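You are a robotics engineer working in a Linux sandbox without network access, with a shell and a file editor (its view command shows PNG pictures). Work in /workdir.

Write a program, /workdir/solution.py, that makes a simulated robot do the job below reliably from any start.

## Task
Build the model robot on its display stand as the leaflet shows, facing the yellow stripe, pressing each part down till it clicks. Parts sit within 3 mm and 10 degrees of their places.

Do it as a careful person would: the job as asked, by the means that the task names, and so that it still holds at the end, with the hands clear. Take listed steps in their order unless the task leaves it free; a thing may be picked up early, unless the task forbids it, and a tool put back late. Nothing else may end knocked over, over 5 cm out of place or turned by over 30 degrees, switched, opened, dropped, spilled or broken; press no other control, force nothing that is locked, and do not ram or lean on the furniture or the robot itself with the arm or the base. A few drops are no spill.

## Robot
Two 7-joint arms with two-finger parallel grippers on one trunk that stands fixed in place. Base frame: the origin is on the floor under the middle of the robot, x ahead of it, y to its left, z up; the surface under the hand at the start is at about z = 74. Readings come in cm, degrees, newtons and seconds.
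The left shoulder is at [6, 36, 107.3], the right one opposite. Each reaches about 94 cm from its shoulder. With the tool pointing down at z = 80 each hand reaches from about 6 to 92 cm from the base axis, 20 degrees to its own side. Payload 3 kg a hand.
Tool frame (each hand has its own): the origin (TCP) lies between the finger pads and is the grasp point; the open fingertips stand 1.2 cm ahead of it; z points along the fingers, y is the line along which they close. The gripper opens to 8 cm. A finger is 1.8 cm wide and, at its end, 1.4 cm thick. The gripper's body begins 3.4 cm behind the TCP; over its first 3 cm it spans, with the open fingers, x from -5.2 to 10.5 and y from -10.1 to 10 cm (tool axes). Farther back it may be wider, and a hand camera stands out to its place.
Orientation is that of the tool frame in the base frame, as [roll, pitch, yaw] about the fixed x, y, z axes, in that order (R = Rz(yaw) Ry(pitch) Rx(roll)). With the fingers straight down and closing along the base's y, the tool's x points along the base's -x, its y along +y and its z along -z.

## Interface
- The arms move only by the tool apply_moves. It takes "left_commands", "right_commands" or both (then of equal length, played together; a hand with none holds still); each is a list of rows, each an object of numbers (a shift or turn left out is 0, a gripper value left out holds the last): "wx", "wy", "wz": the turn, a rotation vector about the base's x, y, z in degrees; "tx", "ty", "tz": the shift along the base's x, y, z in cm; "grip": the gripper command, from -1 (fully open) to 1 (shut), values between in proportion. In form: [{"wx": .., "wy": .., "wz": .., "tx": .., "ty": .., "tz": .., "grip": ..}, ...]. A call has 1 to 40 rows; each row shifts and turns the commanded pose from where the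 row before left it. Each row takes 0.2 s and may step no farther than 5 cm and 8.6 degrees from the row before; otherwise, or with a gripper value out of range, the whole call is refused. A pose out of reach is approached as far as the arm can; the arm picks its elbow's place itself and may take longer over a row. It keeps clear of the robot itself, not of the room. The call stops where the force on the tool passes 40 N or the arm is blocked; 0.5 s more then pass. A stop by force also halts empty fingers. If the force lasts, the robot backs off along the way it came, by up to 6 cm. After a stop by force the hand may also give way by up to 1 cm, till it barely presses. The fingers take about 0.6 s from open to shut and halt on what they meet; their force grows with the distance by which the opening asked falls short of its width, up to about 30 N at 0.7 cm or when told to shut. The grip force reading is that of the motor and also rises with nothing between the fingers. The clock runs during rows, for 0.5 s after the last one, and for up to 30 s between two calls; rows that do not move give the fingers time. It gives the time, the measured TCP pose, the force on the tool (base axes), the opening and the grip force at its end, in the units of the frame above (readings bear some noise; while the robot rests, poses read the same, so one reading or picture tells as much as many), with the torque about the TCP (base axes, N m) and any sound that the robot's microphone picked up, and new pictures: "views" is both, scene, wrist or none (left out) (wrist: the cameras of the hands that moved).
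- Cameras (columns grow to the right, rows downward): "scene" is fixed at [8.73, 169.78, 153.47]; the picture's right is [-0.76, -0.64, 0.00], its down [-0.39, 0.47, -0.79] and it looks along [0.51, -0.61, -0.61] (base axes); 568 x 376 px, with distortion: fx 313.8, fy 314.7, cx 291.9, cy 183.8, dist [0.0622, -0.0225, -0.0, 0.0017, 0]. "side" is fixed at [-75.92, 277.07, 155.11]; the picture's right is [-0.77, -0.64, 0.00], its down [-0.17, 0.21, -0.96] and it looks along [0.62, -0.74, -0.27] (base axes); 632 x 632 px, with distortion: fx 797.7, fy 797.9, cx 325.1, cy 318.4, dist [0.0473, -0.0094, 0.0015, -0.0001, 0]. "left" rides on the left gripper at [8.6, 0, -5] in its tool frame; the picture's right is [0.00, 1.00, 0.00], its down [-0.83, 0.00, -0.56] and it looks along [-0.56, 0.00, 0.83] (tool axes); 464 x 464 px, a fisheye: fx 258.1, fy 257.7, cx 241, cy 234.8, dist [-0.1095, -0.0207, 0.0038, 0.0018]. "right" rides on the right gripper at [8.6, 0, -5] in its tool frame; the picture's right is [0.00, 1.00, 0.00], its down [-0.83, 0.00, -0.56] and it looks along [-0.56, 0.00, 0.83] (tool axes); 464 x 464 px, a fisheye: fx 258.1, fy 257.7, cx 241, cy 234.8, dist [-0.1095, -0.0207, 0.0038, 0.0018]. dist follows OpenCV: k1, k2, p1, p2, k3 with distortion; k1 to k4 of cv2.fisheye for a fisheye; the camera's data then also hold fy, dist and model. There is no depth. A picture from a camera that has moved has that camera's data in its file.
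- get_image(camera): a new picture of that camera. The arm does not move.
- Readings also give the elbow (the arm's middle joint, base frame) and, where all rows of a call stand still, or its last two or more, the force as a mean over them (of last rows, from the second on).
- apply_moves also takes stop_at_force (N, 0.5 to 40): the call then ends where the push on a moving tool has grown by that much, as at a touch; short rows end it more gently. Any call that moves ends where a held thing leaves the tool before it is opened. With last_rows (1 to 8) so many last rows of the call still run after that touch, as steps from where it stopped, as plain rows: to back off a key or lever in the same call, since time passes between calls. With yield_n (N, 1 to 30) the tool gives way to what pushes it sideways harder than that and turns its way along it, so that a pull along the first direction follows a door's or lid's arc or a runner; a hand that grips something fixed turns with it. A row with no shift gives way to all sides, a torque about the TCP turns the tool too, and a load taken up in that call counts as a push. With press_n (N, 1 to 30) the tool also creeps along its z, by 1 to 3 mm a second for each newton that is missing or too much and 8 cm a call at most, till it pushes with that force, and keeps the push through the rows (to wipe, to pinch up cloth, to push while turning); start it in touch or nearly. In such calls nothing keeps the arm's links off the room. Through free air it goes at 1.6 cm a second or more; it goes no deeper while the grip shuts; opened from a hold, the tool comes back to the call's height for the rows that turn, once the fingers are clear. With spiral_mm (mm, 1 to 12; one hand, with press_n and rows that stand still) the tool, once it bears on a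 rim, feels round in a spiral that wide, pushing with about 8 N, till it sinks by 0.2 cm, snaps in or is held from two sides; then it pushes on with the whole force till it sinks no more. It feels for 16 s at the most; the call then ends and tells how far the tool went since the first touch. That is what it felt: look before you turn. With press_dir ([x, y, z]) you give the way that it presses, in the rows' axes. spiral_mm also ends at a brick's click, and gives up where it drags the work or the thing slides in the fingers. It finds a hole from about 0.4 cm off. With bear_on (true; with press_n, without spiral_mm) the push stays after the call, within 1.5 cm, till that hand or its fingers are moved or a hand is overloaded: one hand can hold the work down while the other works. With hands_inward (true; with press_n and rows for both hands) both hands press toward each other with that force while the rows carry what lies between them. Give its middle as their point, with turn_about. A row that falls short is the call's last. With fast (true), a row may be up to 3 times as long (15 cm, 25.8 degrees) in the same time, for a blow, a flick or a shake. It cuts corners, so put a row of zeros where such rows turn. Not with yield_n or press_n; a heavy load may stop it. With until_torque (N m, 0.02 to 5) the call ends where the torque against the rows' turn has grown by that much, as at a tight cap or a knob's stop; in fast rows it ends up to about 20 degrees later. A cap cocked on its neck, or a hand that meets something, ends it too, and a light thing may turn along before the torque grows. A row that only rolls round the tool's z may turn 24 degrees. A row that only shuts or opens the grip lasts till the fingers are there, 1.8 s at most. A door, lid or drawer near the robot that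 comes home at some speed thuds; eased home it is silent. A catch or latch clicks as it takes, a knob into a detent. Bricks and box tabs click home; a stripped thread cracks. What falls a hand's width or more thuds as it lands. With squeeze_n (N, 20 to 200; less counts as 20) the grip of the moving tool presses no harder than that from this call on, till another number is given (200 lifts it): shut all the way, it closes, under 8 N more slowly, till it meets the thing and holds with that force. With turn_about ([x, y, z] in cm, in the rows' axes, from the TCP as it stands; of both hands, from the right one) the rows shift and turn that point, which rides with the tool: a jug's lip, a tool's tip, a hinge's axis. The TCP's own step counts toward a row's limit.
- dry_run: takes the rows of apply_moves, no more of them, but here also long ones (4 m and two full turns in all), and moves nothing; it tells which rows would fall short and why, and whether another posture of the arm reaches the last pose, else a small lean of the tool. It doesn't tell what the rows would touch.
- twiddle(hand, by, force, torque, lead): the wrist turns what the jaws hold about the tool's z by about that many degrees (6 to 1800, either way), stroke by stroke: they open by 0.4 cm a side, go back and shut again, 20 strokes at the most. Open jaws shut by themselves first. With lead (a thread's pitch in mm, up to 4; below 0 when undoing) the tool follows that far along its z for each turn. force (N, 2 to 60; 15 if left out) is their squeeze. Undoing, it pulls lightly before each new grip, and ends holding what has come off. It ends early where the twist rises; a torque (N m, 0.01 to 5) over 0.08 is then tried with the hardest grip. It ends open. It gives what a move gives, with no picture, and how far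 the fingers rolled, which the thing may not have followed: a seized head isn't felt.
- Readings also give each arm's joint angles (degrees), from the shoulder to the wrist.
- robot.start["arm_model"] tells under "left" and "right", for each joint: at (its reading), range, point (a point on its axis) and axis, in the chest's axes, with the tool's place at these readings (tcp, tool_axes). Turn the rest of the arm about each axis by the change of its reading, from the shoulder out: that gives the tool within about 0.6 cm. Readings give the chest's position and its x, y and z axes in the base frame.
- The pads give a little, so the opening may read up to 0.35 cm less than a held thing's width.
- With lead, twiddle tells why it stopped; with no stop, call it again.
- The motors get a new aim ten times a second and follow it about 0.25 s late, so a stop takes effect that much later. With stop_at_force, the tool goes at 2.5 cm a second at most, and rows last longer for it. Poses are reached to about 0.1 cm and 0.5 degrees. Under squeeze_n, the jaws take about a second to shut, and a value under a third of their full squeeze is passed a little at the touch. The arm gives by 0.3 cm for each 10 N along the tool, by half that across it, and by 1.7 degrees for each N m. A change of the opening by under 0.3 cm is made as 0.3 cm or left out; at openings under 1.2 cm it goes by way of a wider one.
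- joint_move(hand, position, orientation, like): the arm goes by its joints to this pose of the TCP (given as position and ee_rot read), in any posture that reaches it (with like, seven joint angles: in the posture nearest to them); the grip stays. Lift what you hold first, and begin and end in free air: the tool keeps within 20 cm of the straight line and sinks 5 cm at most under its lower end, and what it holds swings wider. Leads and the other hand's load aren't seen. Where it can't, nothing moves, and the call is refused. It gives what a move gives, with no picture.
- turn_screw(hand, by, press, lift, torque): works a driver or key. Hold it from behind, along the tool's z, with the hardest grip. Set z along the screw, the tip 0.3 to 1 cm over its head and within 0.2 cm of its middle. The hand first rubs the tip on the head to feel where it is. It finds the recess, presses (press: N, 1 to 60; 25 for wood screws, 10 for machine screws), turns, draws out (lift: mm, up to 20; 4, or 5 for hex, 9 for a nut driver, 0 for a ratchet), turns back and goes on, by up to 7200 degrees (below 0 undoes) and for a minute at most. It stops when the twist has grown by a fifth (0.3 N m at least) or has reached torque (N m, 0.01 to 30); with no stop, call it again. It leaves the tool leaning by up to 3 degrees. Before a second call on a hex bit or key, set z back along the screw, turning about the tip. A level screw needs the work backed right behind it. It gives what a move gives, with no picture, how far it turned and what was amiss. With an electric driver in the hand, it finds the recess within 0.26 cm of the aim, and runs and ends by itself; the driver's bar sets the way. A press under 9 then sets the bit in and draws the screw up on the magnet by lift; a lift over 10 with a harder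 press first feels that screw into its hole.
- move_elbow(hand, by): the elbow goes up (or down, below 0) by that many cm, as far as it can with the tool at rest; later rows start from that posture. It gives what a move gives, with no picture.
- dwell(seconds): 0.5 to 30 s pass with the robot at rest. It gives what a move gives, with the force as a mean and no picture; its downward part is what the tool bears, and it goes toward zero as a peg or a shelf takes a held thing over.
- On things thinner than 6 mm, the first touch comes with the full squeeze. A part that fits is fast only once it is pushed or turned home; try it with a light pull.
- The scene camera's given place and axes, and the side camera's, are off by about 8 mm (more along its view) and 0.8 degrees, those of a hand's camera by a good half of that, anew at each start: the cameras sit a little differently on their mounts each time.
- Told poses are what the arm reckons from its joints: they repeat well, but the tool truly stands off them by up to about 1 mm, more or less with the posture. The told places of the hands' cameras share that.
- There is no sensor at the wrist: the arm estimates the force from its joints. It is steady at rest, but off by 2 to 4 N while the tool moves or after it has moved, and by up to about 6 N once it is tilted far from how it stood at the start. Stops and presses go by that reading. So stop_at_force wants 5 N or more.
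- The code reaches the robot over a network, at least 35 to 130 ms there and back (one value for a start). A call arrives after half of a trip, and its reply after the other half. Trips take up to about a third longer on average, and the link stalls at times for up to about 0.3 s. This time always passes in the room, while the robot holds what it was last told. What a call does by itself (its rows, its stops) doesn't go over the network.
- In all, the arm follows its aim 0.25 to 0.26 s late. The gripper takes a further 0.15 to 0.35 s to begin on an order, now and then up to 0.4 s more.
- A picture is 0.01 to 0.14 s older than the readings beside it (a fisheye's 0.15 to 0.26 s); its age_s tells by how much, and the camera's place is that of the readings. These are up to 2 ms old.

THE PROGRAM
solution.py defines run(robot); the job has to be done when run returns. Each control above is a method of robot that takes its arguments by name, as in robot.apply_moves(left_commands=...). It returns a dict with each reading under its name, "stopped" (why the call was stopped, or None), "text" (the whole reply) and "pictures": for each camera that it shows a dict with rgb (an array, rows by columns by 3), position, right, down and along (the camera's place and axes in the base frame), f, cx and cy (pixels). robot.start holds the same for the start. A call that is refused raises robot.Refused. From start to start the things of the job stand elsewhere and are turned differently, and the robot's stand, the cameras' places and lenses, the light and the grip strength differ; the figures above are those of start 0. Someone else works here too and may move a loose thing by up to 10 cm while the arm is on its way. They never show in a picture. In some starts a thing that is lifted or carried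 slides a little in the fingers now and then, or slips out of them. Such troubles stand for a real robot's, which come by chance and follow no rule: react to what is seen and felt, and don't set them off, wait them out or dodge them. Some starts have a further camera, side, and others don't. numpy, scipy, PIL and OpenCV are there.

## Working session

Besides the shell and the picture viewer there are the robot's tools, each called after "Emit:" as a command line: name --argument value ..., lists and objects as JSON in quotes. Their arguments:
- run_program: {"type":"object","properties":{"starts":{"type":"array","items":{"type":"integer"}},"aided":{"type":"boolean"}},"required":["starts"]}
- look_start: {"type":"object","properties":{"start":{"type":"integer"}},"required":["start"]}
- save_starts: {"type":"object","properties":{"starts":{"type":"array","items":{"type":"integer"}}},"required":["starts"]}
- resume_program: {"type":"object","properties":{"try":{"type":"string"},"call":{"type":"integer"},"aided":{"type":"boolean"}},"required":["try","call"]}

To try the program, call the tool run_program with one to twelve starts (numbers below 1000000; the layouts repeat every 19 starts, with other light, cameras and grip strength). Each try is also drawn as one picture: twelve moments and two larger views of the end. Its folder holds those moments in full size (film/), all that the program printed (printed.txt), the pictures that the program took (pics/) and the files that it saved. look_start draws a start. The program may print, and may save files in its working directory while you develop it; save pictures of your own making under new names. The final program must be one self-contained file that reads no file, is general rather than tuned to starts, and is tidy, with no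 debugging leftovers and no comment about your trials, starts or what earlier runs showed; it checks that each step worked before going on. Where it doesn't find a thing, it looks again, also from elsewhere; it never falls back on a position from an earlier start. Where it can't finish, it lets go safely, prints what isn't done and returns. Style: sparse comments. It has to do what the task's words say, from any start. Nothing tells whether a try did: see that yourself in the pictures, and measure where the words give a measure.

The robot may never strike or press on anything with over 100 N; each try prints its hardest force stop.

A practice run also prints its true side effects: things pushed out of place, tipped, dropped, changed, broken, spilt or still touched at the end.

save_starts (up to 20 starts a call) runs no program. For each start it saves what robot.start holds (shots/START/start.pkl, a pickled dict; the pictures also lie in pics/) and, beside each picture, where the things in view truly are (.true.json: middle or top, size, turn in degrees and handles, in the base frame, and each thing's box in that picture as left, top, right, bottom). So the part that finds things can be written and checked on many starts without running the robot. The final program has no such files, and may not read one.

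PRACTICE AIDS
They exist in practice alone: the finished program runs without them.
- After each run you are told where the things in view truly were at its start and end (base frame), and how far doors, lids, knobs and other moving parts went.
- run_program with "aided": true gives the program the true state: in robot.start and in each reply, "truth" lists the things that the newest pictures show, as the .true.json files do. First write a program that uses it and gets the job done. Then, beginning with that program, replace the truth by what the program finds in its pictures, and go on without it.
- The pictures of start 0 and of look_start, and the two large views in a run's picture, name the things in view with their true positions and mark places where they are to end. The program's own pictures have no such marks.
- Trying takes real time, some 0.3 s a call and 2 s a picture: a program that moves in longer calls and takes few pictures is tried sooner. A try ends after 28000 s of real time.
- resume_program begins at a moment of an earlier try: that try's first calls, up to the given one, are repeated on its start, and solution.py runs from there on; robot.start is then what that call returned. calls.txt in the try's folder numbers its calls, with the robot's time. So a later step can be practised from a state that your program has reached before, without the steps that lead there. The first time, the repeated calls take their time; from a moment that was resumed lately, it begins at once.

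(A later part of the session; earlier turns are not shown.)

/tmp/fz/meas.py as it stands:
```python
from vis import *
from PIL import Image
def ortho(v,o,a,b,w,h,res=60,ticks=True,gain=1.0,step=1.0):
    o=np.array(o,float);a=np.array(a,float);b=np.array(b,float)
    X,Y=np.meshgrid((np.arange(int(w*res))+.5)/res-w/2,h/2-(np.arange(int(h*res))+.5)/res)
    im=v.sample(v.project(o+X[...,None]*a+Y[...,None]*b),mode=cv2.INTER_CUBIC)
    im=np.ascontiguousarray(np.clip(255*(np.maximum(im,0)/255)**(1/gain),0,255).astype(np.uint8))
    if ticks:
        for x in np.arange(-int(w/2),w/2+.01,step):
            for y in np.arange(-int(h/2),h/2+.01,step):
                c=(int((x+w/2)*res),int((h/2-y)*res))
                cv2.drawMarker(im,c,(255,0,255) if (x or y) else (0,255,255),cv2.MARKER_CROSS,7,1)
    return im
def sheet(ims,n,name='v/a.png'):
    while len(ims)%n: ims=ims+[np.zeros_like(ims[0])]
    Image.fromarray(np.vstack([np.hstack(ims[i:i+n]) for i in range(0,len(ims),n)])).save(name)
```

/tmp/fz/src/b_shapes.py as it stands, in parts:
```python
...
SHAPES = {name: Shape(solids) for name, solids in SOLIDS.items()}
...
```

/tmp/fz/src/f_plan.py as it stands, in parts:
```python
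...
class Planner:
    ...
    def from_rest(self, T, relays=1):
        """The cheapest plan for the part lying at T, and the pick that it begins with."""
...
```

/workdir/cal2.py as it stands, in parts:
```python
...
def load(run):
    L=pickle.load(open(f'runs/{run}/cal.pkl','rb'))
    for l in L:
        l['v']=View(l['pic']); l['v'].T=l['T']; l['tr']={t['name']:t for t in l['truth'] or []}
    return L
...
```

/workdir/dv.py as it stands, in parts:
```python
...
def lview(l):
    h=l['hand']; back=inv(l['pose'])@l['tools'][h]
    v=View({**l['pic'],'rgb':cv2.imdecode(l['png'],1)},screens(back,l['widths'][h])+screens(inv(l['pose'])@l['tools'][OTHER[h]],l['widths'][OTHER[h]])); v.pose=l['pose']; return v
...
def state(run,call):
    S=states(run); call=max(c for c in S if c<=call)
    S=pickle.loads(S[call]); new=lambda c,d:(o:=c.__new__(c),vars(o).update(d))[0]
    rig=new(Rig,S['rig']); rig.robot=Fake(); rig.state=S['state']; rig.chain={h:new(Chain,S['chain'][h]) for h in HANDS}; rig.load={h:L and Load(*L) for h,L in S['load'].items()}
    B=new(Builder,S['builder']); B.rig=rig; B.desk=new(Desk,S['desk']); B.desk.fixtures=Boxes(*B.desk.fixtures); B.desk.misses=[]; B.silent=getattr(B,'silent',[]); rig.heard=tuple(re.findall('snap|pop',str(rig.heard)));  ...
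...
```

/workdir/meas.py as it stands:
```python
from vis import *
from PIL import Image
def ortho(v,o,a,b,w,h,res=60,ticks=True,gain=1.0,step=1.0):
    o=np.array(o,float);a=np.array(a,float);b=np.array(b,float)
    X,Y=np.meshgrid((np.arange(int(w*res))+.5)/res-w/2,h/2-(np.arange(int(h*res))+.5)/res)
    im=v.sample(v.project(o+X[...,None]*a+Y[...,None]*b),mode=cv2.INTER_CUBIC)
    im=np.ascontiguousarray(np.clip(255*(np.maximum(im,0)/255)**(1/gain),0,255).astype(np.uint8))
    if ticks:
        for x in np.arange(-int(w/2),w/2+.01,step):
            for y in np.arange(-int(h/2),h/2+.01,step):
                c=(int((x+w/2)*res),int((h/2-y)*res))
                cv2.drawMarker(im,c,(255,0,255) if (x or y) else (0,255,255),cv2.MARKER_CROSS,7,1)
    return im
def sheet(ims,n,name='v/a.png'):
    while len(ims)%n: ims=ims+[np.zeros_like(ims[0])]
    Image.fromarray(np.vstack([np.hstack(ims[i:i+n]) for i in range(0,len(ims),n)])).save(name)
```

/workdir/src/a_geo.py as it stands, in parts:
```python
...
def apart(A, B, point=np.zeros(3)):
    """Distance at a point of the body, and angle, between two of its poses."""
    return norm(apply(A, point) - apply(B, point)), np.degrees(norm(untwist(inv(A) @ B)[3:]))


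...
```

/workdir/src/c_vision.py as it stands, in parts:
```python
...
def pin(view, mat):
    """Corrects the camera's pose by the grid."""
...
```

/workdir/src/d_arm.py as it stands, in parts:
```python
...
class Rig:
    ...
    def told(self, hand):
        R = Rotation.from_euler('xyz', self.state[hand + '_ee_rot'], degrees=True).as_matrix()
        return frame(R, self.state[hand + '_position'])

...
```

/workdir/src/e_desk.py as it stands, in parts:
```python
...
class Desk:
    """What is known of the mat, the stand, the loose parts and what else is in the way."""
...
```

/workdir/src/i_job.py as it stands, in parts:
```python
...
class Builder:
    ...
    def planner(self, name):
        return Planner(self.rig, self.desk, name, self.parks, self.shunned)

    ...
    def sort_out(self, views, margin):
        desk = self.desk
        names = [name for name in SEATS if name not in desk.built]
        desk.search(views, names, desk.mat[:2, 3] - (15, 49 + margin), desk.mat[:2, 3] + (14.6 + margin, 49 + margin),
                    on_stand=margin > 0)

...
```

```bash
cd /workdir && cat dv.py | head -70; cat dev_log.py; cat mk.py build.py
```

```text
import sys,pickle,time,glob; sys.path.insert(0,'src')
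from importlib import import_module
globals().update({k:v for k,v in vars(import_module(sorted(glob.glob("src/[a-z]_*.py"))[-1][4:-3])).items() if not k.startswith("__")})
from meas import sheet
np.set_printoptions(precision=2,suppress=True,linewidth=170)
NAME={'green trimmed leg':'green leg','red trimmed leg':'red leg','green trimmed arm':'green arm','red trimmed arm':'red arm','green shoulder guard':'green guard','red shoulder guard':'red guard','robot waist':'waist','robot chest':'chest','robot backpack':'backpack','robot head':'head','yellow beacon':'beacon','robot shield':'shield','robot mallet':'mallet','display stand':'stand'}
RUNS=['011_start19','011_start21','010_start22','011_start23','011_start24','011_start25','011_start26','011_start27']
PAINT=np.uint8([(20,20,20),(128,128,128),(255,255,255),(255,140,0),(220,0,0),(0,180,0),(255,255,0),(0,220,220),(140,90,50),(40,70,160)])
def draw(v,items,size=10,px=400,gain=1.2,centre=None,lines=True):
    c=apply(items[0][1],items[0][0].middle) if centre is None else np.array(centre); o=v.eye; d=unit(c-o)
    u=np.cross(d,Z)
    if norm(u)<.3: u=-v.pose[:3,0]; u=u-d*(u@d)
    u=unit(u); w=np.cross(u,d)
    a,b=np.meshgrid((np.arange(px)+.5)/px-.5,.5-(np.arange(px)+.5)/px)
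    im=v.sample(v.rgb,v.project(c+size*(a[...,None]*u+b[...,None]*w)),cv2.INTER_CUBIC)
    im=np.ascontiguousarray(np.clip(255*(np.maximum(im,0)/255)**(1/gain),0,255).astype(np.uint8))
    for sh,T in items if lines else ():
        i=sh.outline(apply(inv(T),o))[0]
        for k in i:
            P=apply(T,sh.points[k]+np.outer([-.25,.25],sh.along[k])*sh.length[k])
            Q=o+(P-o)*((c-o)@d/np.maximum((P-o)@d,.1))[:,None]-c
            q=np.c_[(Q@u/size+.5)*px,(.5-Q@w/size)*px]
            cv2.line(im,tuple(map(int,np.round(q[0]*16-8))),tuple(map(int,np.round(q[1]*16-8))),(255,0,255),1,cv2.LINE_AA,4)
    return im
def mkview(l):
    mount=inv(l['told'])@camera_pose(l['pic'])
    return View(l['pic'],screens(inv(mount),l['width']))
def loadcal(run,tags=None):
    L,mat=pickle.load(open(f'runs/{run}/cal3.pkl','rb'))
    if tags: L=[l for l in L if NAME.get(l['tag'],l['tag']) in tags]
    for l in L:
        l['v']=mkview(l); l['v'].pose=l['T']; l['tr']={NAME.get(t['name'],t['name']):t for t in l['truth']}
    return L,mat
def looks(run): return pickle.load(open(glob.glob(f'runs/{run}*')[0]+'/log.pkl','rb'))['looks']
def lview(l):
    h=l['hand']; back=inv(l['pose'])@l['tools'][h]
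    v=View({**l['pic'],'rgb':cv2.imdecode(l['png'],1)},screens(back,l['widths'][h])+screens(inv(l['pose'])@l['tools'][OTHER[h]],l['widths'][OTHER[h]])); v.pose=l['pose']; return v
def scene(l):
    items=[]
    if l.get('held'): items.append((SHAPES[l['held'][0]],l['held'][1]))
    else: items+=[(SHAPES[L[0]],l['tools'][h]@L[1]) for h,L in l['load'].items() if L]
    if l['stand'] is not None:
        items.append((model(l['built']),l['stand'])); items+=[(SHAPES[n],T) for n,T in l['parts'].items()]
    return items
class Fake:
    Refused=ValueError; start={}
    def dry_run(s,**k): return {'text':''}
def states(run): return pickle.load(open(glob.glob(f'runs/{run}*')[0]+'/states.pkl','rb'))
def state(run,call):
    S=states(run); call=max(c for c in S if c<=call)
    S=pickle.loads(S[call]); new=lambda c,d:(o:=c.__new__(c),vars(o).update(d))[0]
    rig=new(Rig,S['rig']); rig.robot=Fake(); rig.state=S['state']; rig.chain={h:new(Chain,S['chain'][h]) for h in HANDS}; rig.load={h:L and Load(*L) for h,L in S['load'].items()}
    B=new(Builder,S['builder']); B.rig=rig; B.desk=new(Desk,S['desk']); B.desk.fixtures=Boxes(*B.desk.fixtures); B.desk.misses=[]; B.silent=getattr(B,'silent',[]); rig.heard=tuple(re.findall('snap|pop',str(rig.heard))); B.desk.fixtures=joined(boxes(ROOM,B.desk.mat),Boxes(*(a[8:] for a in B.desk.fixtures))); return B
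def why(rig,hand,goal,obstacles,n=12):
    start,chain=rig.tool(hand),rig.chain[hand]; obstacles=joined(obstacles,rig.standing(OTHER[hand]))
    print('from',start[:3,3],start[:3,2],start[:3,0],'to',goal[:3,3],goal[:3,2],goal[:3,0],'q',rig.joints(hand),chain.inverse(goal[None]),'rolls',rig.rolls(hand,start,goal))
    ways=detours(start[:3,3],goal[:3,3],SIDE[hand],4 if rig.load[hand] else 12)
    for extra,vias in list(itertools.product(rig.rolls(hand,start,goal),ways))[::5][:n]:
        poses=np.concatenate([start[None],route(start,goal,vias,extra)]); q,room=chain.inverse(poses)
        body=rig.body(hand,poses,q); gap=gaps(body,obstacles,2.); k=gap.argmin()
        each=[gaps(Boxes(body.pose[k:k+1,j:j+1],body.half[k:k+1,j:j+1]),obstacles,2.)[0] for j in range(body.pose.shape[1])]
        print(extra,np.round(vias[1:2],1),'room',room.min().round(),room.argmin(),q[room.argmin()].round(),'gap',gap.min().round(1),k,len(gap),'box',np.argmin(each))
import pickle,time,traceback
NAME={'green trimmed leg':'green leg','red trimmed leg':'red leg','green trimmed arm':'green arm','red trimmed arm':'red arm','green shoulder guard':'green guard','red shoulder guard':'red guard','robot waist':'waist','robot chest':'chest','robot backpack':'backpack','robot head':'head','yellow beacon':'beacon','robot shield':'shield','robot mallet':'mallet','display stand':'stand'}
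np.set_printoptions(precision=2,suppress=True,linewidth=200)
class Dev: limit=2500; troubles=0; log=open('trace.txt','w'); calls=0; looks=[]; truth={}; rig=None; builder=None; states={}; likes=[]
def note(*a): print(f'[{Dev.calls}]',*a,file=Dev.log,flush=True)
def six(D): x=untwist(D); return np.r_[x[:3],np.degrees(x[3:])]
def wrap(cls,name,after=None,before=None):
    f=getattr(cls,name) if not isinstance(cls,dict) else cls[name]
    def g(*a,**k):
        b=before(*a,**k) if before else None
        r=f(*a,**k)
        if after: after(r,b,*a,**k)
        return r
    if isinstance(cls,dict): cls[name]=g
    else: setattr(cls,name,g)
def _call(r,b,rig,control,**k):
    Dev.rig=rig; s=rig.state
    for t in s.get('truth') or (): Dev.truth[NAME.get(t['name'],t['name'])]=t
    if control=='move_elbow': note('   elbow',k['hand'],round(b[0]),'->',round(rig.posture(k['hand'])[1]),'tool',np.round(apart(b[1],rig.told(k['hand'])),2),f"{s['t']-b[2]:.0f}s")
    if s['t']>Dev.limit or Dev.troubles>10: raise SystemError('dev limit')
    if s['stopped']: note('   STOP',s['stopped'][:110])
    for line in s['text'].splitlines():
        if line.startswith('heard'): note('   ',line)
wrap(Rig,'call',_call,lambda rig,control,**k:control=='move_elbow' and (rig.posture(k['hand'])[1],rig.told(k['hand']),rig.state['t']))
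def _look(view,b,rig,hand):
    d=Dev.builder and getattr(Dev.builder,'desk',None)
    view.number=len(Dev.looks)
    ok,png=cv2.imencode('.png',rig.state['pictures'][hand]['rgb'])
    Dev.looks.append(dict(call=Dev.calls,hand=hand,png=png,pic={k:v for k,v in rig.state['pictures'][hand].items() if k!='rgb'},pose=view.pose,tools={h:rig.tool(h) for h in HANDS},told={h:rig.told(h) for h in HANDS},
        joints={h:rig.joints(h) for h in HANDS},widths={h:rig.width(h) for h in HANDS},load={h:rig.load[h] and tuple(rig.load[h]) for h in HANDS},truth=rig.state.get('truth'),
        stand=d and d.stand,built=d and d.built,parts=d and dict(d.parts),mat=rig.mat,raw=rig.base[hand]@view.told@rig.fix[hand]))
wrap(Rig,'look',_look)
def _nudge(r,b,rig,shifts,count=1):
    P=Dev.push
    if count==1: Dev.rungs.append(' '.join(f"{rig.tool(h)[2,3]-Dev.tops[h]:.2f}|"+','.join(f'{c:.0f}' for c in rig.force(h)-P.idle[h]) for h in P.idle))
wrap(Rig,'nudge',_nudge)
def _b0(P,*a,**k):
    Dev.push=P; Dev.rungs=[]; Dev.tops={h:P.rig.tool(h)[2,3] for h in HANDS}
def _bear(r,b,P,n,*a,**k):
    rig,h=P.rig,P.hand; d=Dev.builder.desk; L=rig.load[h]
    at=(inv(d.seat(L.name))@rig.part(h))[:3,3] if L else (inv(d.stand)@rig.tool(h))[:3,3]
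    note('   bear',round(n),'at',at,'F',(rig.force(h)-P.idle[h]).round(),', '.join(rig.heard[len(P.heard):]),'n',len(Dev.rungs))
    if n>20: note('      rungs',' ; '.join(Dev.rungs))
wrap(Push,'bear',_bear,_b0)
wrap(Builder,'ready_brace',lambda r,b,B,hand,name,tool:r and note('  brace',r.sense,r.pose[:3,3],r.pose[:3,2].round(1),round(float(r.cost),1),'look',len(Dev.looks)-1,'off',round(B.rig.posture(OTHER[hand])[1])))
wrap(Builder,'recover',None,lambda B,name,t:not isinstance(t,Trouble) and note(' ERROR',''.join(traceback.format_exception(t))[-700:]))
wrap(globals(),'likeness',lambda r,b,*a,**k:Dev.likes.append(round(float(r.quality),2)))
def _ins0(B,hand,views): Dev.likes=[]; return B.rig.load[hand].pose
def _ins(r,b,B,hand,views):
    L=B.rig.load[hand]; D=L.pose@inv(b); c=b[:3,3]
    note('   inspect',hand,[v.number for v in views],'socket',apply(D,c)-c,'rot',six(D)[3:].round(1),Dev.likes)
    for v in views: Dev.looks[v.number]['held']=(L.name,B.rig.part(hand))
wrap(Builder,'inspect',_ins,_ins0)
def _fs0(B,*a): Dev.likes=[]; return B.desk.stand
def _fs(r,b,B,view,hand):
    note('   stand',six(inv(b)@B.desk.stand)[[0,1,5]],Dev.likes,'pin',apply(view.pose@inv(Dev.looks[view.number]['raw']),B.rig.tool(hand)[:3,3])-B.rig.tool(hand)[:3,3]); Dev.looks[view.number]['stand']=B.desk.stand
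wrap(Builder,'follow_stand',_fs,_fs0)
wrap(Builder,'sits',lambda r,b,B,name:note('  sits',r,Dev.likes[-1:]))
def _travel(r,b,rig,hand,goal,obstacles):
    q,off=rig.posture(hand); gap=gaps(links(rig.chain[hand],rig.joints(hand)[None]),obstacles)[0]
    if gap<.5: note('   ARM NEAR',hand,round(gap,1),'off',round(off),rig.joints(hand).round(),q.round())
wrap(Rig,'travel',_travel)
def _search(r,b,d,views,names,low,high,*a,**k):
    off={n:round(float(norm(apply(d.parts[n],SHAPES[n].middle)-Dev.truth[n]['centre'])),1) for n in names if n in d.parts and n in Dev.truth}
    note('  search',[v.number for v in views],names[0] if len(names)==1 else len(names),'missing',[n for n in names if n not in d.parts],'best',max(Dev.likes,default=0),'off',{n:o for n,o in off.items() if o>.3 or len(names)==1},f'{time.process_time()-b:.0f}s')
def _s0(*a,**k): Dev.likes=[]; return time.process_time()
wrap(Desk,'search',_search,_s0)
wrap(Planner,'from_hand',lambda p,b,P,hand:note('  plan',hand,p.step,round(float(p.cost),1),p.step and f'tilt {angle(p.tool[:3,2],-Z):.0f}',f'{time.process_time()-b:.0f}s'),_s0)
wrap(Builder,'seize',lambda r,b,B,hand,name,T,grasp,width:note('  seized',hand,'close','xyz'[np.abs(grasp[:3,1]).argmax()],grasp[:3,3],grasp[:3,2].round(1),'w',round(float(width),2),B.rig.width(hand),'like',b),lambda *a:Dev.likes[-1:])
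def _snap(B,*a):
    r=B.rig
    Dev.states[Dev.calls]=pickle.dumps(dict(desk={**vars(B.desk),'fixtures':tuple(B.desk.fixtures)},builder={k:v for k,v in vars(B).items() if k not in('rig','desk')},chain={h:vars(r.chain[h]) for h in HANDS},
        load={h:r.load[h] and tuple(r.load[h]) for h in HANDS},rig={k:v for k,v in vars(r).items() if k not in('robot','state','chain','load')},state={k:v for k,v in r.state.items() if k not in('pictures','truth')}))
for m in('fetch','seat','hand_over','lay','poke','put_down'): wrap(Builder,m,None,_snap)
def resumed(robot,blob):
    S=pickle.loads(blob); new=lambda c,d:(o:=c.__new__(c),vars(o).update(d))[0]
    rig=new(Rig,S['rig']); rig.robot=robot; rig.state={**S['state'],**robot.start}; rig.chain={h:new(Chain,S['chain'][h]) for h in HANDS}; rig.load={h:L and Load(*L) for h,L in S['load'].items()}
    B=new(Builder,S['builder']); B.rig=rig; B.desk=new(Desk,S['desk']); B.desk.fixtures=Boxes(*B.desk.fixtures); B.desk.misses=[]; B.silent=getattr(B,'silent',[]); rig.heard=tuple(re.findall('snap|pop',str(rig.heard))); return B
class Counted:
    def __init__(s,robot): s.robot=robot
    def __getattr__(s,k):
        f=getattr(s.robot,k)
        if k in('start','Refused'): return f
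        def g(*a,**kw): Dev.calls+=1; return f(*a,**kw)
        return g
def _add(B,name): Dev.builder=B; note(name.upper(),'t',round(B.rig.state['t']),'cpu',round(time.process_time()))
wrap(Builder,'add',None,_add)
wrap(Builder,'sort_out',None,lambda B,*a:setattr(Dev,'builder',B))
for m in('survey','find_stand','lay','hand_over','put_down','poke'): wrap(Builder,m,None,lambda *a,m=m:note(' ',m))
wrap(Rig,'find_way',lambda r,b,rig,hand,goal,o:r is None and note('   no way',hand,goal[:3,3],f'{time.process_time()-b:.0f}s'),lambda *a:time.process_time())
_init=Trouble.__init__
def _trouble(self,*a):
    _init(self,*a)
    if not isinstance(self,NoWay): note(' TROUBLE',*a,Dev.likes[-3:]); Dev.troubles+=1+4*('find its peg' in a[0])
Trouble.__init__=_trouble
_run=run
def run(robot):
    Dev.t0=time.time()
    try:
        if 'RESUME' in globals():
            Dev.calls=RESUME[0]; Dev.limit+=max(robot.start['t']-1500,0); B=Dev.builder=resumed(Counted(robot),RESUME[1])
            if not hasattr(B,'unheard'): B.unheard=0; B.rig.heard='snap'*len(B.desk.built); B.rig.dropped=None; B.parks={h:shift(B.desk.mat[:3,3]+(-10,SIDE[h]*41,28))@DOWN for h in HANDS}
            for name in [n for n in SEATS if n not in B.desk.built][:RESUME[2]]: B.add(name)
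            if 'experiment' in globals(): experiment(B)
            B.withdraw()
        else: _run(Counted(robot))
    except Exception as e: print('FAILED',repr(e)); isinstance(e,SystemError) or note(traceback.format_exc()[-900:])
    B=Dev.builder
    print('built',B and len(B.desk.built),'calls',Dev.calls,'pictures',len(Dev.looks),'cpu',round(time.process_time()),'min',round((time.time()-Dev.t0)/60),'MB',__import__('resource').getrusage(0).ru_maxrss//1024)
    pickle.dump(Dev.states,open('states.pkl','wb'))
    pickle.dump(dict(looks=Dev.looks,fixtures=B and tuple(B.desk.fixtures)),open('log.pkl','wb'))
# mk.py            : dev build;   mk.py RUN CALL [parts] : dev build that resumes (prints the call to resume at)
import sys,glob,pickle,os
files=sorted(glob.glob('src/[a-z]_*.py'))+['dev_log.py']
if len(sys.argv)>1:
    S=pickle.load(open(glob.glob(f'runs/{sys.argv[1]}*')[0]+'/states.pkl','rb')); call=max(c for c in S if c<=int(sys.argv[2]))
    open('/tmp/resume.py','w').write(f'RESUME=({call},{S[call]!r},{sys.argv[3] if len(sys.argv)>3 else 13})\n'); files.append('/tmp/resume.py'); print('resume at',call)
files+=sys.argv[4:]
os.system('python3 build.py '+' '.join(files))
import re,sys,glob
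files=sys.argv[1:] or sorted(glob.glob('src/[a-z]_*.py'))
out='\n\n'.join(re.sub(r'^from [a-z]_\w+ import \*\n+','',open(f).read(),flags=re.M) for f in files)
open('solution.py','w').write(out); print(len(out.splitlines()),'lines')
```

```bash
cd /workdir && export OMP_NUM_THREADS=1 && cat > d58.py <<'E'
from dv import *
import resource
M=lambda:resource.getrusage(0).ru_maxrss//1024
L=pickle.load(open(f'/tmp/first{sys.argv[1]}.pkl','rb')); print('base',M()); V=[lview(l) for l in L]; print('views',M()); B=state('021_start'+sys.argv[1],49)
for v,l in zip(V,L): v.pose=B.rig.base[l['hand']]@v.told@B.rig.fix[l['hand']]; pin(v,B.desk.mat)
d=Desk(V,B.desk.mat,B.desk.stand); print('desk',M()); old=B.desk.parts; B.desk=d; t=time.time(); B.sort_out(V,0); print('search',M(),round(time.time()-t),[round(float(apart(old[n],d.parts[n],SHAPES[n].middle)[0]),1) if n in d.parts else n for n in old])
del V
for n in('green arm','mallet','beacon'): B.planner(n).from_rest(d.parts[n]); print(n,M())
E
python3 d58.py 62; python3 d58.py 66
```

```text
base 94
views 193
desk 193
search 249 25 [0.0, 0.0, 0.0, 0.0, 0.0, 0.0, 0.0, 0.0, 0.0, 0.0, 0.0, 0.0, 0.0]
green arm 249
mallet 249
beacon 393
base 94
views 193
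desk 193
search 247 19 [0.0, 0.0, 0.0, 0.0, 0.0, 0.0, 0.0, 0.0, 0.0, 0.0, 0.0, 0.0, 0.0]
green arm 247
mallet 247
beacon 386
```

```bash
cd /workdir && cat src/f_plan.py
```

```text
from e_desk import *


# ---------------------------------------------------------------- grasps

class Table:
    """A tuple of equally long columns."""

    def pick(self, i):
        return type(self)(*(column[i] for column in self))

    @classmethod
    def of(cls, tables):
        return cls(*map(np.concatenate, zip(*tables)))


class Grasps(Table, namedtuple('Grasps', 'pose width cost seat_cost')):
    """Tool poses in a part's frame, with how poor each is for holding the part and for pressing it home."""


class Braces(Table, namedtuple('Braces', 'pose sense share cost')):
    """Tool poses in the stand's frame, each with the way it pushes and the share of the load that it takes."""


SLACK, BACK = 1.2, 4.5  # how much wider than a part the jaws open, and from how far they approach it
JAW = lattice(np.linspace(-1.1, 1.1, 12), [0.], np.arange(-3.4, 1.5, .2))
PAD = (np.abs(JAW[:, 0]) < 1) & (JAW[:, 2] > -.7) & (JAW[:, 2] < 1.1)


@lru_cache(None)
def relief(name, axis):
    """How far a part stands out each way along one of its axes, on a grid of millimetres."""
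    ticks, n = np.arange(-90, 91) * .1, np.eye(3)[axis]
    plane = lattice(ticks, ticks) @ np.delete(np.eye(3), axis, 0)
    return [(20 - SHAPES[name].cast(plane + 20 * way, np.tile(-way, (len(plane), 1)))[0]).astype(np.float32)
            for way in (n, -n)]


def rate(name, poses, axis):
    """Centres tool poses that close along an axis of the part between its faces, and rates them."""
    cells = np.clip(np.rint(np.delete(apply(poses, JAW), axis, 2) * 10).astype(int) + 90, 0, 180) @ (181, 1)
    sides = [heights[cells] for heights in relief(name, axis)]
    tops = np.maximum([side.max(1) for side in sides], -9)
    contact = PAD & (sides[0] > tops[0][:, None] - .07) & (sides[1] > tops[1][:, None] - .07)
    poses, area = poses.copy(), contact.sum(1) * .04
    poses[:, axis, 3] = (tops[0] - tops[1]) / 2
    centre = contact @ JAW / np.maximum(contact.sum(1), 1)[:, None]
    point = apply(poses, centre[:, None])[:, 0]
    cost = 1.5 / np.sqrt(area + .01) + np.abs(centre[:, 0]) + .15 * norm(point - SHAPES[name].middle)
    cost[(area < .15) | (tops.sum(0) > 6.6)] = np.inf
    cost[apply(inv(poses), SHAPES[name].corners)[..., 2].min(1) < -3.1] = np.inf
    lever = norm(point[:, :2] * np.where(np.arange(2) == axis, .45, 1))
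    seat_cost = (lever / .4) ** 2 + .12 * np.abs(point[:, 2]) + (angle(poses[:, :3, 2], -Z) / 40) ** 2
    seat_cost[(lever > .9) | (area < .25) | (axis == 2)] = np.inf
    return Grasps(poses, tops.sum(0), cost, seat_cost)


@lru_cache(None)
def grasps(name):
    """For each way to close and to approach, the best few places on the part at several depths."""
    shape, found = SHAPES[name], []
    spacing = 1.2 if shape.radius > 1.5 else 0
    for axis, degrees in itertools.product(range(3), range(0, 360, 15)):
        n = np.eye(3)[axis]
        T = turn(n, degrees) @ frame(np.roll(np.eye(3), axis - 1, 0))
        corners = apply(inv(T), shape.corners)
        low, high = np.rint(corners.min(0) / .25), np.rint(corners.max(0) / .25)
        places = .25 * lattice(np.arange(low[0], high[0] + 1), [0.], np.arange(low[2] - 3, low[2] + 13))
        rated = rate(name, T @ shift(places), axis)
        for cost, count in ((rated.cost.copy(), 5 if spacing else 8), (rated.cost + rated.seat_cost, 1)):
            for _ in range(count):
                if np.isfinite(cost.min()):
                    aside = np.abs(places[:, 0] - places[cost.argmin(), 0])
                    found.append(rated.pick((aside < .01) & (cost < cost.min() + 1.3)))
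                    cost[(aside < .01) | (aside < spacing) & (np.abs(rated.width - rated.width[cost.argmin()]) < .3)] = np.inf
    every = Grasps.of(found + [some._replace(pose=some.pose @ turn(Z, 180)) for some in found])
    keys = (symmetries(name)[:, None] @ every.pose).reshape(-1, len(every.pose), 16) @ np.sqrt(np.arange(16) + 2.1)
    return every.pick(np.unique(keys.min(0).round(4), return_index=True)[1])


def squared(name, pose, opening):
    """The grasp that the jaws made as they shut to this opening on a part at this pose in the tool's frame."""
    twins = pose @ symmetries(name)
    pose = twins[np.abs(twins[:, 1, :3]).max(1).round(3).argmax()]
    axis = np.abs(pose[1, :3]).argmax()
    errors = lattice(np.arange(-2, 3) * .15, [0.], np.arange(-2, 3) * .15)
    near = rate(name, inv(swing(pose[:3, axis] * np.sign(pose[1, axis]), Y) @ pose) @ shift(errors), axis)
    doubt = 3 * np.maximum(np.abs(near.width - opening) - .2, 0) + norm(errors)
    i = doubt.argmin()
    return Grasps(near.pose[i] @ shift(-errors[i]), near.width[i], near.cost[i], (near.seat_cost + 8 * (doubt - doubt[i])).min())


def held(load):
    """The grasp by which a part is held. One that is held askew cannot be pressed home."""
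    square = squared(*load)
    seat_cost = square.seat_cost if alike(load.name, load.pose, inv(square.pose), .5, 9) and square.seat_cost < 12 else np.inf
    return Grasps(inv(load.pose)[None], np.array([load.width]), np.zeros(1), np.array([seat_cost]))


def braces(name):
    """The poses in which shut fingers touch the spots that brace the model for a part."""
    found = []
    for *spot, sense in BRACES[name]:
        yaw, dip, roll = lattice(np.arange(0, 360, 15), (4, 10, 20, 30) if sense > 0 else (15, 30, 45, 60), (0, -20, 20)).T
        tools, ones = turn(Z, yaw) @ turn(Y, 90 - dip) @ DOWN @ turn(Z, roll), np.ones(len(yaw))
        edge = np.c_[.9 * sense * ones, 1.4 * sense * np.sign(tools[:, 2, 1].round(2)), (.8 - .4 * sense) * ones]
        share = 1 if sense > 0 else .8 * min(1, lever(name) / norm(spot[:2]))
        cost = np.abs(roll) / 40 + ((dip / 30) ** 2 if sense > 0 else 2)
        cost += norm((SEATS[name] - sense * share * np.array(spot))[:2]) ** 2 / 1.5
        found.append(Braces(shift(spot) @ tools @ shift(-edge), sense * ones, share * ones, cost))
    return Braces.of(found)


def pokes(name, built):
    """The poses in which shut fingers are just over the model's top above a part's socket."""
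    high = np.r_[SEATS[name][:2], 30]
    yaw, pitch, roll = lattice(np.arange(0, 360, 15), (-15, 0, 10, 25, 40), np.arange(-30, 31, 15)).T
    tools = turn(Z, yaw) @ turn(Y, pitch) @ turn(X, roll) @ DOWN
    edge = -np.sign(tools[:, 2, :3].round(2)) * (.9, 1.4, 1.2)
    return shift(high - (model(built).cast(high, -Z[None])[0] - .6) * Z) @ tools @ shift(-edge)


# ---------------------------------------------------------------- plans

Plan = namedtuple('Plan', 'cost grasp step tool next_grasp', defaults=(np.inf, None, None, None, None))
Pick = namedtuple('Pick', 'hand tool width')
HANDOVER, RELAY = 3, 8


def backed(tools, distance=BACK):
    return tools @ shift(-distance * Z)


def raised(tools, height):
    return shift(height * Z) @ tools


def cheapest(plans):
    return min(plans, key=lambda plan: plan.cost)


class Planner:
    """Finds how one part gets to its seat: at once, by way of the other hand, or after being laid down anew."""

    def __init__(self, rig, desk, name, parks, shunned=()):
        self.rig, self.desk, self.name, self.parks, self.shunned = rig, desk, name, parks, shunned
        self.grasps, self.obstacles = grasps(name), desk.obstacles(name)
        self.place = next((rig.part(hand) for hand in HANDS if rig.load[hand]), desk.parts.get(name, desk.stand))[:3, 3]

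    @cached_property
    def seats(self):
        return {hand: self.seating(hand, self.grasps)[0] for hand in HANDS}

    @cached_property
    def braces(self):
        return {hand: self.free_braces(hand) for hand in HANDS}

    def dislike(self, hand, tools):
        """The cost of being near a pose that has failed before."""
        cost = np.zeros(len(tools))
        for other, tool in self.shunned:
            if other == hand:
                turned = np.degrees(norm(untwist(inv(tool) @ tools)[:, 3:]))
                cost += 4 * (norm(tools[:, :3, 3] - tool[:3, 3]) < 2.5) * np.clip(1.5 - turned / 30, 0, 1)
        return cost

    def arm(self, hand, tools):
        """The boxes of wrist and forearm at these tool poses, and the degrees left to the joints' limits."""
        q, room = self.rig.chain[hand].inverse(tools)
        return joined(links(self.rig.chain[hand], q), boxes(PALM[5:], tools)), room

    def slant(self, hand, tools):
        """The cost of a tool that leans, and of a camera that does not look down on the mat."""
        tilt, glance = angle(tools[:, :3, 2], -Z), angle((tools @ self.rig.mount[hand])[:, :3, 2], -Z)
        return np.where((tilt < 92) & (glance < 66), (tilt / 50) ** 2 + (glance / 55) ** 4, np.inf)

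    def strain(self, hand, tools, widths, lift):
        """The cost of tool poses at which the jaws shut or open; inf where the hand does not fit or reach."""
        cost = self.slant(hand, tools)
        i = np.flatnonzero(np.isfinite(cost))
        for moved, weight in ((tools, .2), (backed(tools, 2), .1), (backed(tools), .1), (raised(tools, lift / 2), .1),
                              (raised(tools, lift), .1)):
            gap = gaps(gripper(moved[i], widths[i], SLACK), self.obstacles, 1.)
            cost[i] += np.where(gap > .1, weight / np.maximum(gap, .1) - weight, np.inf)
            i = i[gap > .1]
        if len(i):
            others = joined(self.obstacles, gripper(self.parks[OTHER[hand]], 8))
            for moved in (tools[i], raised(backed(tools[i], 2), lift)):
                arm, room = self.arm(hand, moved)
                cost[i] += np.where((gaps(arm, others) > 1) & (room > 6), (np.maximum(30 - room, 0) / 20) ** 2, np.inf)
        return cost + self.dislike(hand, tools)

    def free_braces(self, hand):
        """The best braces from each side that the hand can get to."""
        options = braces(self.name)
        things = joined(self.obstacles, boxes(SHAPES[self.name].bounds, self.desk.seat(self.name)))
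        tools = raised(self.desk.stand @ options.pose, -.3 * options.sense[:, None])
        cost = options.cost + self.dislike(hand, tools)
        for moved in (tools, backed(tools, 1.5), backed(tools)):
            arm, room = self.arm(hand, moved)
            gap = np.minimum(gaps(boxes(PALM, moved), things), gaps(arm, things) - .2)
            free = (gaps(gripper(moved, 0), things, .3) > .18) & (gap > .7) & (room > 8)
            cost += np.where(free, .3 / np.maximum(gap, .7) + (np.maximum(30 - room, 0) / 35) ** 2, np.inf)
        i = np.argsort(cost.reshape(-1, 24), 1)[:, :3] + np.arange(0, len(cost), 24)[:, None]
        return options._replace(cost=cost).pick(i[np.isfinite(cost[i])])

    def bracing(self, hand, tools, widths):
        """For each pose of the pressing hand, the cost of each brace of the other hand."""
        options = self.braces[OTHER[hand]]
        presser = joined(*(part for moved in (tools, raised(tools, 4.5), backed(tools))
                           for part in (gripper(moved, widths, SLACK), self.arm(hand, moved)[0])))
        cost = np.tile(options.cost, (len(tools), 1))
        for k, tool in enumerate(self.desk.stand @ options.pose):
            ends = np.array([tool, backed(tool)])
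            helper = joined(gripper(ends, 0), self.arm(OTHER[hand], ends)[0])
            gap = gaps(presser, Boxes(helper.pose.reshape(-1, 4, 4), helper.half.reshape(-1, 3)), 2.)
            cost[:, k] += np.where(gap > .4, 1 / np.maximum(gap, .4) - .5, np.inf)
        return cost

    def pressing(self, hand, tools, widths, lift):
        """The cost of poses from which to press the part home, with that of the best brace for each."""
        cost = self.strain(hand, tools, widths, lift)
        i = np.flatnonzero(np.isfinite(cost))
        if self.name in BRACES and len(i):
            unbraced = np.inf if lever(self.name) > UNBRACED and self.name in self.desk.built else 9
            cost[i] += self.bracing(hand, tools[i], widths[i]).min(1, initial=unbraced)
        return cost

    def best_turned(self, rating, hand, T, grasps, cost, lift):
        """For each grasp of the part at T, the least cost over the part's symmetries, and the tool's pose."""
        i, turned = np.flatnonzero(np.isfinite(cost)), T @ symmetries(self.name)
        total, tools = np.full(len(cost), np.inf), T @ grasps.pose
        if len(i):
            options = turned @ grasps.pose[i, None]
            rated = rating(hand, options.reshape(-1, 4, 4), np.repeat(grasps.width[i], len(turned)), lift)
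            rated = rated.reshape(len(i), -1)
            total[i], tools[i] = cost[i] + rated.min(1), options[np.arange(len(i)), rated.argmin(1)]
        return total, tools

    def seating(self, hand, grasps):
        return self.best_turned(self.pressing, hand, self.desk.seat(self.name), grasps, grasps.cost + grasps.seat_cost, 4.5)

    def from_rest(self, T, relays=1):
        """The cheapest plan for the part lying at T, and the pick that it begins with."""
        picks = {hand: self.best_turned(self.strain, hand, T, self.grasps, self.grasps.cost, 3) for hand in HANDS}
        best, start = Plan(), None
        for way, hand in itertools.product((self.direct, self.handover, self.relay)[:2 + relays], HANDS):
            plan = way(hand, self.grasps, picks[hand][0], best.cost)
            if plan.cost < best.cost:
                best, start = plan, Pick(hand, picks[hand][1][plan.grasp], self.grasps.width[plan.grasp])
        return best, start

    def askew(self, T):
        """A pick for a part that no square grasp reaches: the jaws close on it turned or off centre."""
        shape, turned = SHAPES[self.name], symmetries(self.name)
        middle, level = apply(T, shape.middle), swing(T[:3, np.abs(T[2, :3]).argmax()] * np.sign(max(T[2, :3], key=abs)), Z)
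        for yaw, aside, tilt in itertools.product((0, 12, -12, 25, -25), (0 * X, -.4 * X, .4 * Y, -.4 * Y), (np.eye(4), level)):
            tools = shift(middle + aside) @ turn(Z, yaw) @ tilt @ shift(-middle) @ T @ turned[:, None] @ self.grasps.pose
            tools, cost = tools.reshape(-1, 4, 4), np.tile(self.grasps.cost, len(turned))
            keep = (angle(tools[:, :3, 2], -Z) < 48) & (cost < cost.min() + 2)
            tools, cost = tools[keep], cost[keep]
            x, y, z = np.moveaxis(np.abs(apply(inv(tools) @ T, shape.points) + 1.5 * Z), 2, 0)
            widths = 2 * (y * (x < 1.2) * (z < 2.9)).max(1)
            total = [np.where(widths < 6.8, cost + self.strain(hand, tools, widths, 3), np.inf) for hand in HANDS]
            if np.min(total) < np.inf:
                side, i = np.unravel_index(np.argmin(total), np.shape(total))
                return Pick(HANDS[side], tools[i], widths[i])
        return None

    def from_hand(self, hand):
        best = Plan()
        for way in (self.direct, self.handover, self.relay):
            best = cheapest([best, way(hand, held(self.rig.load[hand]), np.zeros(1), best.cost)])
        return best

    def direct(self, hand, grasps, cost, bound):
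        seats, tools = self.seating(hand, grasps._replace(cost=cost))
        i = seats.argmin()
        return Plan(seats[i], i, 'seat', tools[i])

    def handover(self, hand, grasps, cost, bound):
        seats = self.seats[OTHER[hand]]
        i, j = lattice(np.flatnonzero(cost < cost.min() + 3), np.flatnonzero(seats < seats.min() + 3)).T
        spread = angle(grasps.pose[i, :3, 2], self.grasps.pose[j, :3, 2])
        total = cost[i] + seats[j] + HANDOVER + np.where(spread > 65, np.abs(spread - 100) / 80, np.inf)
        order = np.argsort(total)[:min((total < bound).sum(), 6000)]
        best, tried = Plan(bound), set()
        for batch in np.array_split(order, len(order) // 300 + 1):
            batch = batch[total[batch] < best.cost - 1]
            giver, taker = grasps.pick(i[batch]), self.grasps.pick(j[batch])
            gap = np.min([gaps(gripper(backed(giver.pose, a), giver.width, SLACK),
                               gripper(backed(taker.pose, b), taker.width, SLACK), 1.)
                          for a, b in ((0, 0), (2, 0), (0, 2))], 0) if len(batch) else np.zeros(0)
            penalty = total[batch] + .4 / np.maximum(gap, .1) - .4
            for k in np.argsort(penalty):
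                pair = (giver.pose[k, :3, :3].round(2).tobytes(), taker.pose[k, :3, :3].round(2).tobytes())
                if gap[k] > .25 and pair not in tried and len(tried) < 25 and penalty[k] < best.cost - 1:
                    tried.add(pair)
                    strain, tool = self.meeting(hand, giver.pick(k), taker.pick(k))
                    best = cheapest([best, Plan(penalty[k] + strain, i[batch[k]], 'pass', tool, taker.pick(k))])
        return best if best.step else Plan()

    def meeting(self, hand, giver, taker):
        """Where, low over the mat, one hand can hold the part out to the other; and the cost of it."""
        side, other, across = SIDE[hand], OTHER[hand], inv(giver.pose) @ taker.pose
        yaw, tilt, roll = lattice(np.arange(-60, 61, 30), np.arange(0, 91, 15), np.arange(0, 360, 15)).T
        first = turn(Z, yaw) @ turn(X, -side * tilt) @ DOWN @ turn(Z, roll)
        cost = 0
        for who, tools in ((hand, first), (other, first @ across)):
            along, glance = tools[:, :3, 2], angle((tools @ self.rig.mount[who])[:, :3, 2], -Z)
            cost = cost + (angle(along, -Z) / 80) ** 2 + (glance / 100) ** 2 + np.maximum(-along[:, 0], 0)
            cost[(along[:, 2] > .15) | (along[:, 1] * SIDE[who] > .2)] = np.inf
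        turns = np.argsort(cost)[:min(np.isfinite(cost).sum(), 50)]
        spots = apply(self.desk.mat, lattice((-3, 2), (-28, -17, 17, 28), (6, 8, 11, 16)))
        k, n = lattice(turns, np.arange(len(spots))).astype(int).T
        tools = placed(first[k], spots[n])
        cost = cost[k] + (6 * fall_risk(self.desk.mat, spots) + (np.abs(spots[:, 1]) + norm(spots - self.place)) / 60)[n]
        poses = {hand: tools, other: tools @ across}
        part = boxes(SHAPES[self.name].bounds, tools @ inv(giver.pose))
        free = gaps(joined(part, gripper(tools, giver.width), gripper(poses[other], taker.width)), self.obstacles) > 2.5
        i = np.flatnonzero(free)[np.argsort(cost[free])[:160]]
        if not len(i):
            return np.inf, None
        bodies = []
        for who, pose in poses.items():
            for moved, weight in ((raised(pose[i], 6), 0), (backed(pose[i]), .5), (pose[i], .5)):
                arm, room = self.arm(who, moved)
                free = (gaps(arm, self.obstacles) > 2.5) & (room > 10)
                cost[i] += np.where(free, weight * (np.maximum(35 - room, 0) / 20) ** 2, np.inf)
            cost[i] += self.dislike(who, pose[i])
            bodies.append(arm)
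        cost[i[gaps(*bodies) < 2.5]] = np.inf
        i = i[cost[i].argmin()]
        return cost[i] - 1, tools[i]

    def layings(self, hand, grasps, cost):
        """The best ways to lay the part on the plane z = 0; at some risk it may be let go leaning."""
        turned = symmetries(self.name)
        i = np.tile(np.flatnonzero(np.isfinite(cost)), len(turned))
        for steadiness, lean, risk in ((10, 0, 0), (30, 18, 1.8), (10, 18, 4.8)):
            for rest in rests(self.name, steadiness):
                tools = rest @ np.repeat(turned, len(i) // len(turned), 0) @ grasps.pose[i]
                along = tools[:, :3, 2]
                spin = unit(np.cross(along, -Z)) * np.radians(np.minimum(lean, angle(along, -Z)))[:, None]
                tools = frame(Rotation.from_rotvec(spin).as_matrix()) @ tools
                foot = apply(tools @ inv(grasps.pose[i]), SHAPES[self.name].corners)[..., 2].min(1)
                drop = np.maximum(foot - bottom(gripper(tools, grasps.width[i], SLACK)) + .15, 0)
                tools[:, 2, 3] += drop - foot
                total = np.where(drop < .4, cost[i] + 5 * drop + risk, np.inf)
                ranked = total + self.slant(hand, tools)
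                if np.isfinite(ranked.min()):
                    yield rest, i[ranked.argmin()], tools[ranked.argmin()], total[ranked.argmin()]

    def free_spots(self, hand):
        spots = apply(self.desk.mat, lattice((-7, -3, 1, 5), np.arange(-30, 31, 3), [.05]))
        size = SHAPES[self.name].radius
        column = boxes([(-size, size, -size, size, .2, 3)], shift(spots))
        merit = np.minimum(gaps(column, self.desk.things(self.name), 6.), 30 * gaps(column, self.desk.fixtures, .2))
        merit = np.where(merit > .5, merit - norm(spots[:, :2] - (52, 14 * SIDE[hand])) / 7, -np.inf)
        merit -= norm(spots - self.place) / 20
        for _ in range(4):
            if np.isfinite(merit.max()):
                spot = spots[merit.argmax()]
                merit[norm(spots - spot) < 10] = -np.inf
                yield spot

    def relay(self, hand, grasps, cost, bound, trials=8):
        least = RELAY + min(seats.min() for seats in self.seats.values()) + 1.5
        if cost.min() + least >= bound:
            return Plan()
        places = [shift(spot) @ turn(Z, yaw) for spot in self.free_spots(hand) for yaw in range(0, 360, 30)]
        options = [(T @ rest, i, T @ tool, total) for rest, i, tool, total in self.layings(hand, grasps, cost)
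                   for T in places]
        if not options:
            return Plan()
        lying, i, tools, total = map(np.array, zip(*options))
        total += self.strain(hand, tools, grasps.width[i], 3)
        promise = 6 * (1 - lying[:, 2, 2]) + 2 * lying[:, 0, 2]  # upright, or else with its top toward the robot
        best, hope = Plan(bound), total + promise / 2
        for _ in range(trials):
            k = np.where(total + least < best.cost, hope, np.inf).argmin()
            if hope[k] == np.inf or total[k] + least >= best.cost:
                break
            after = min(self.from_rest(lying[k], 0)[0].cost, 3 * RELAY + promise[k])
            best = cheapest([best, Plan(total[k] + RELAY + after, i[k], 'lay', tools[k])])
            turned = np.degrees(norm(untwist(inv(lying[k]) @ lying)[:, 3:]))
            hope += np.where(norm(lying[:, :3, 3] - lying[k, :3, 3]) < 8, 4, 1.5) * np.clip(1.2 - turned / 70, 0, 1)
            hope[k] = np.inf
        return best if best.step else Plan()
```

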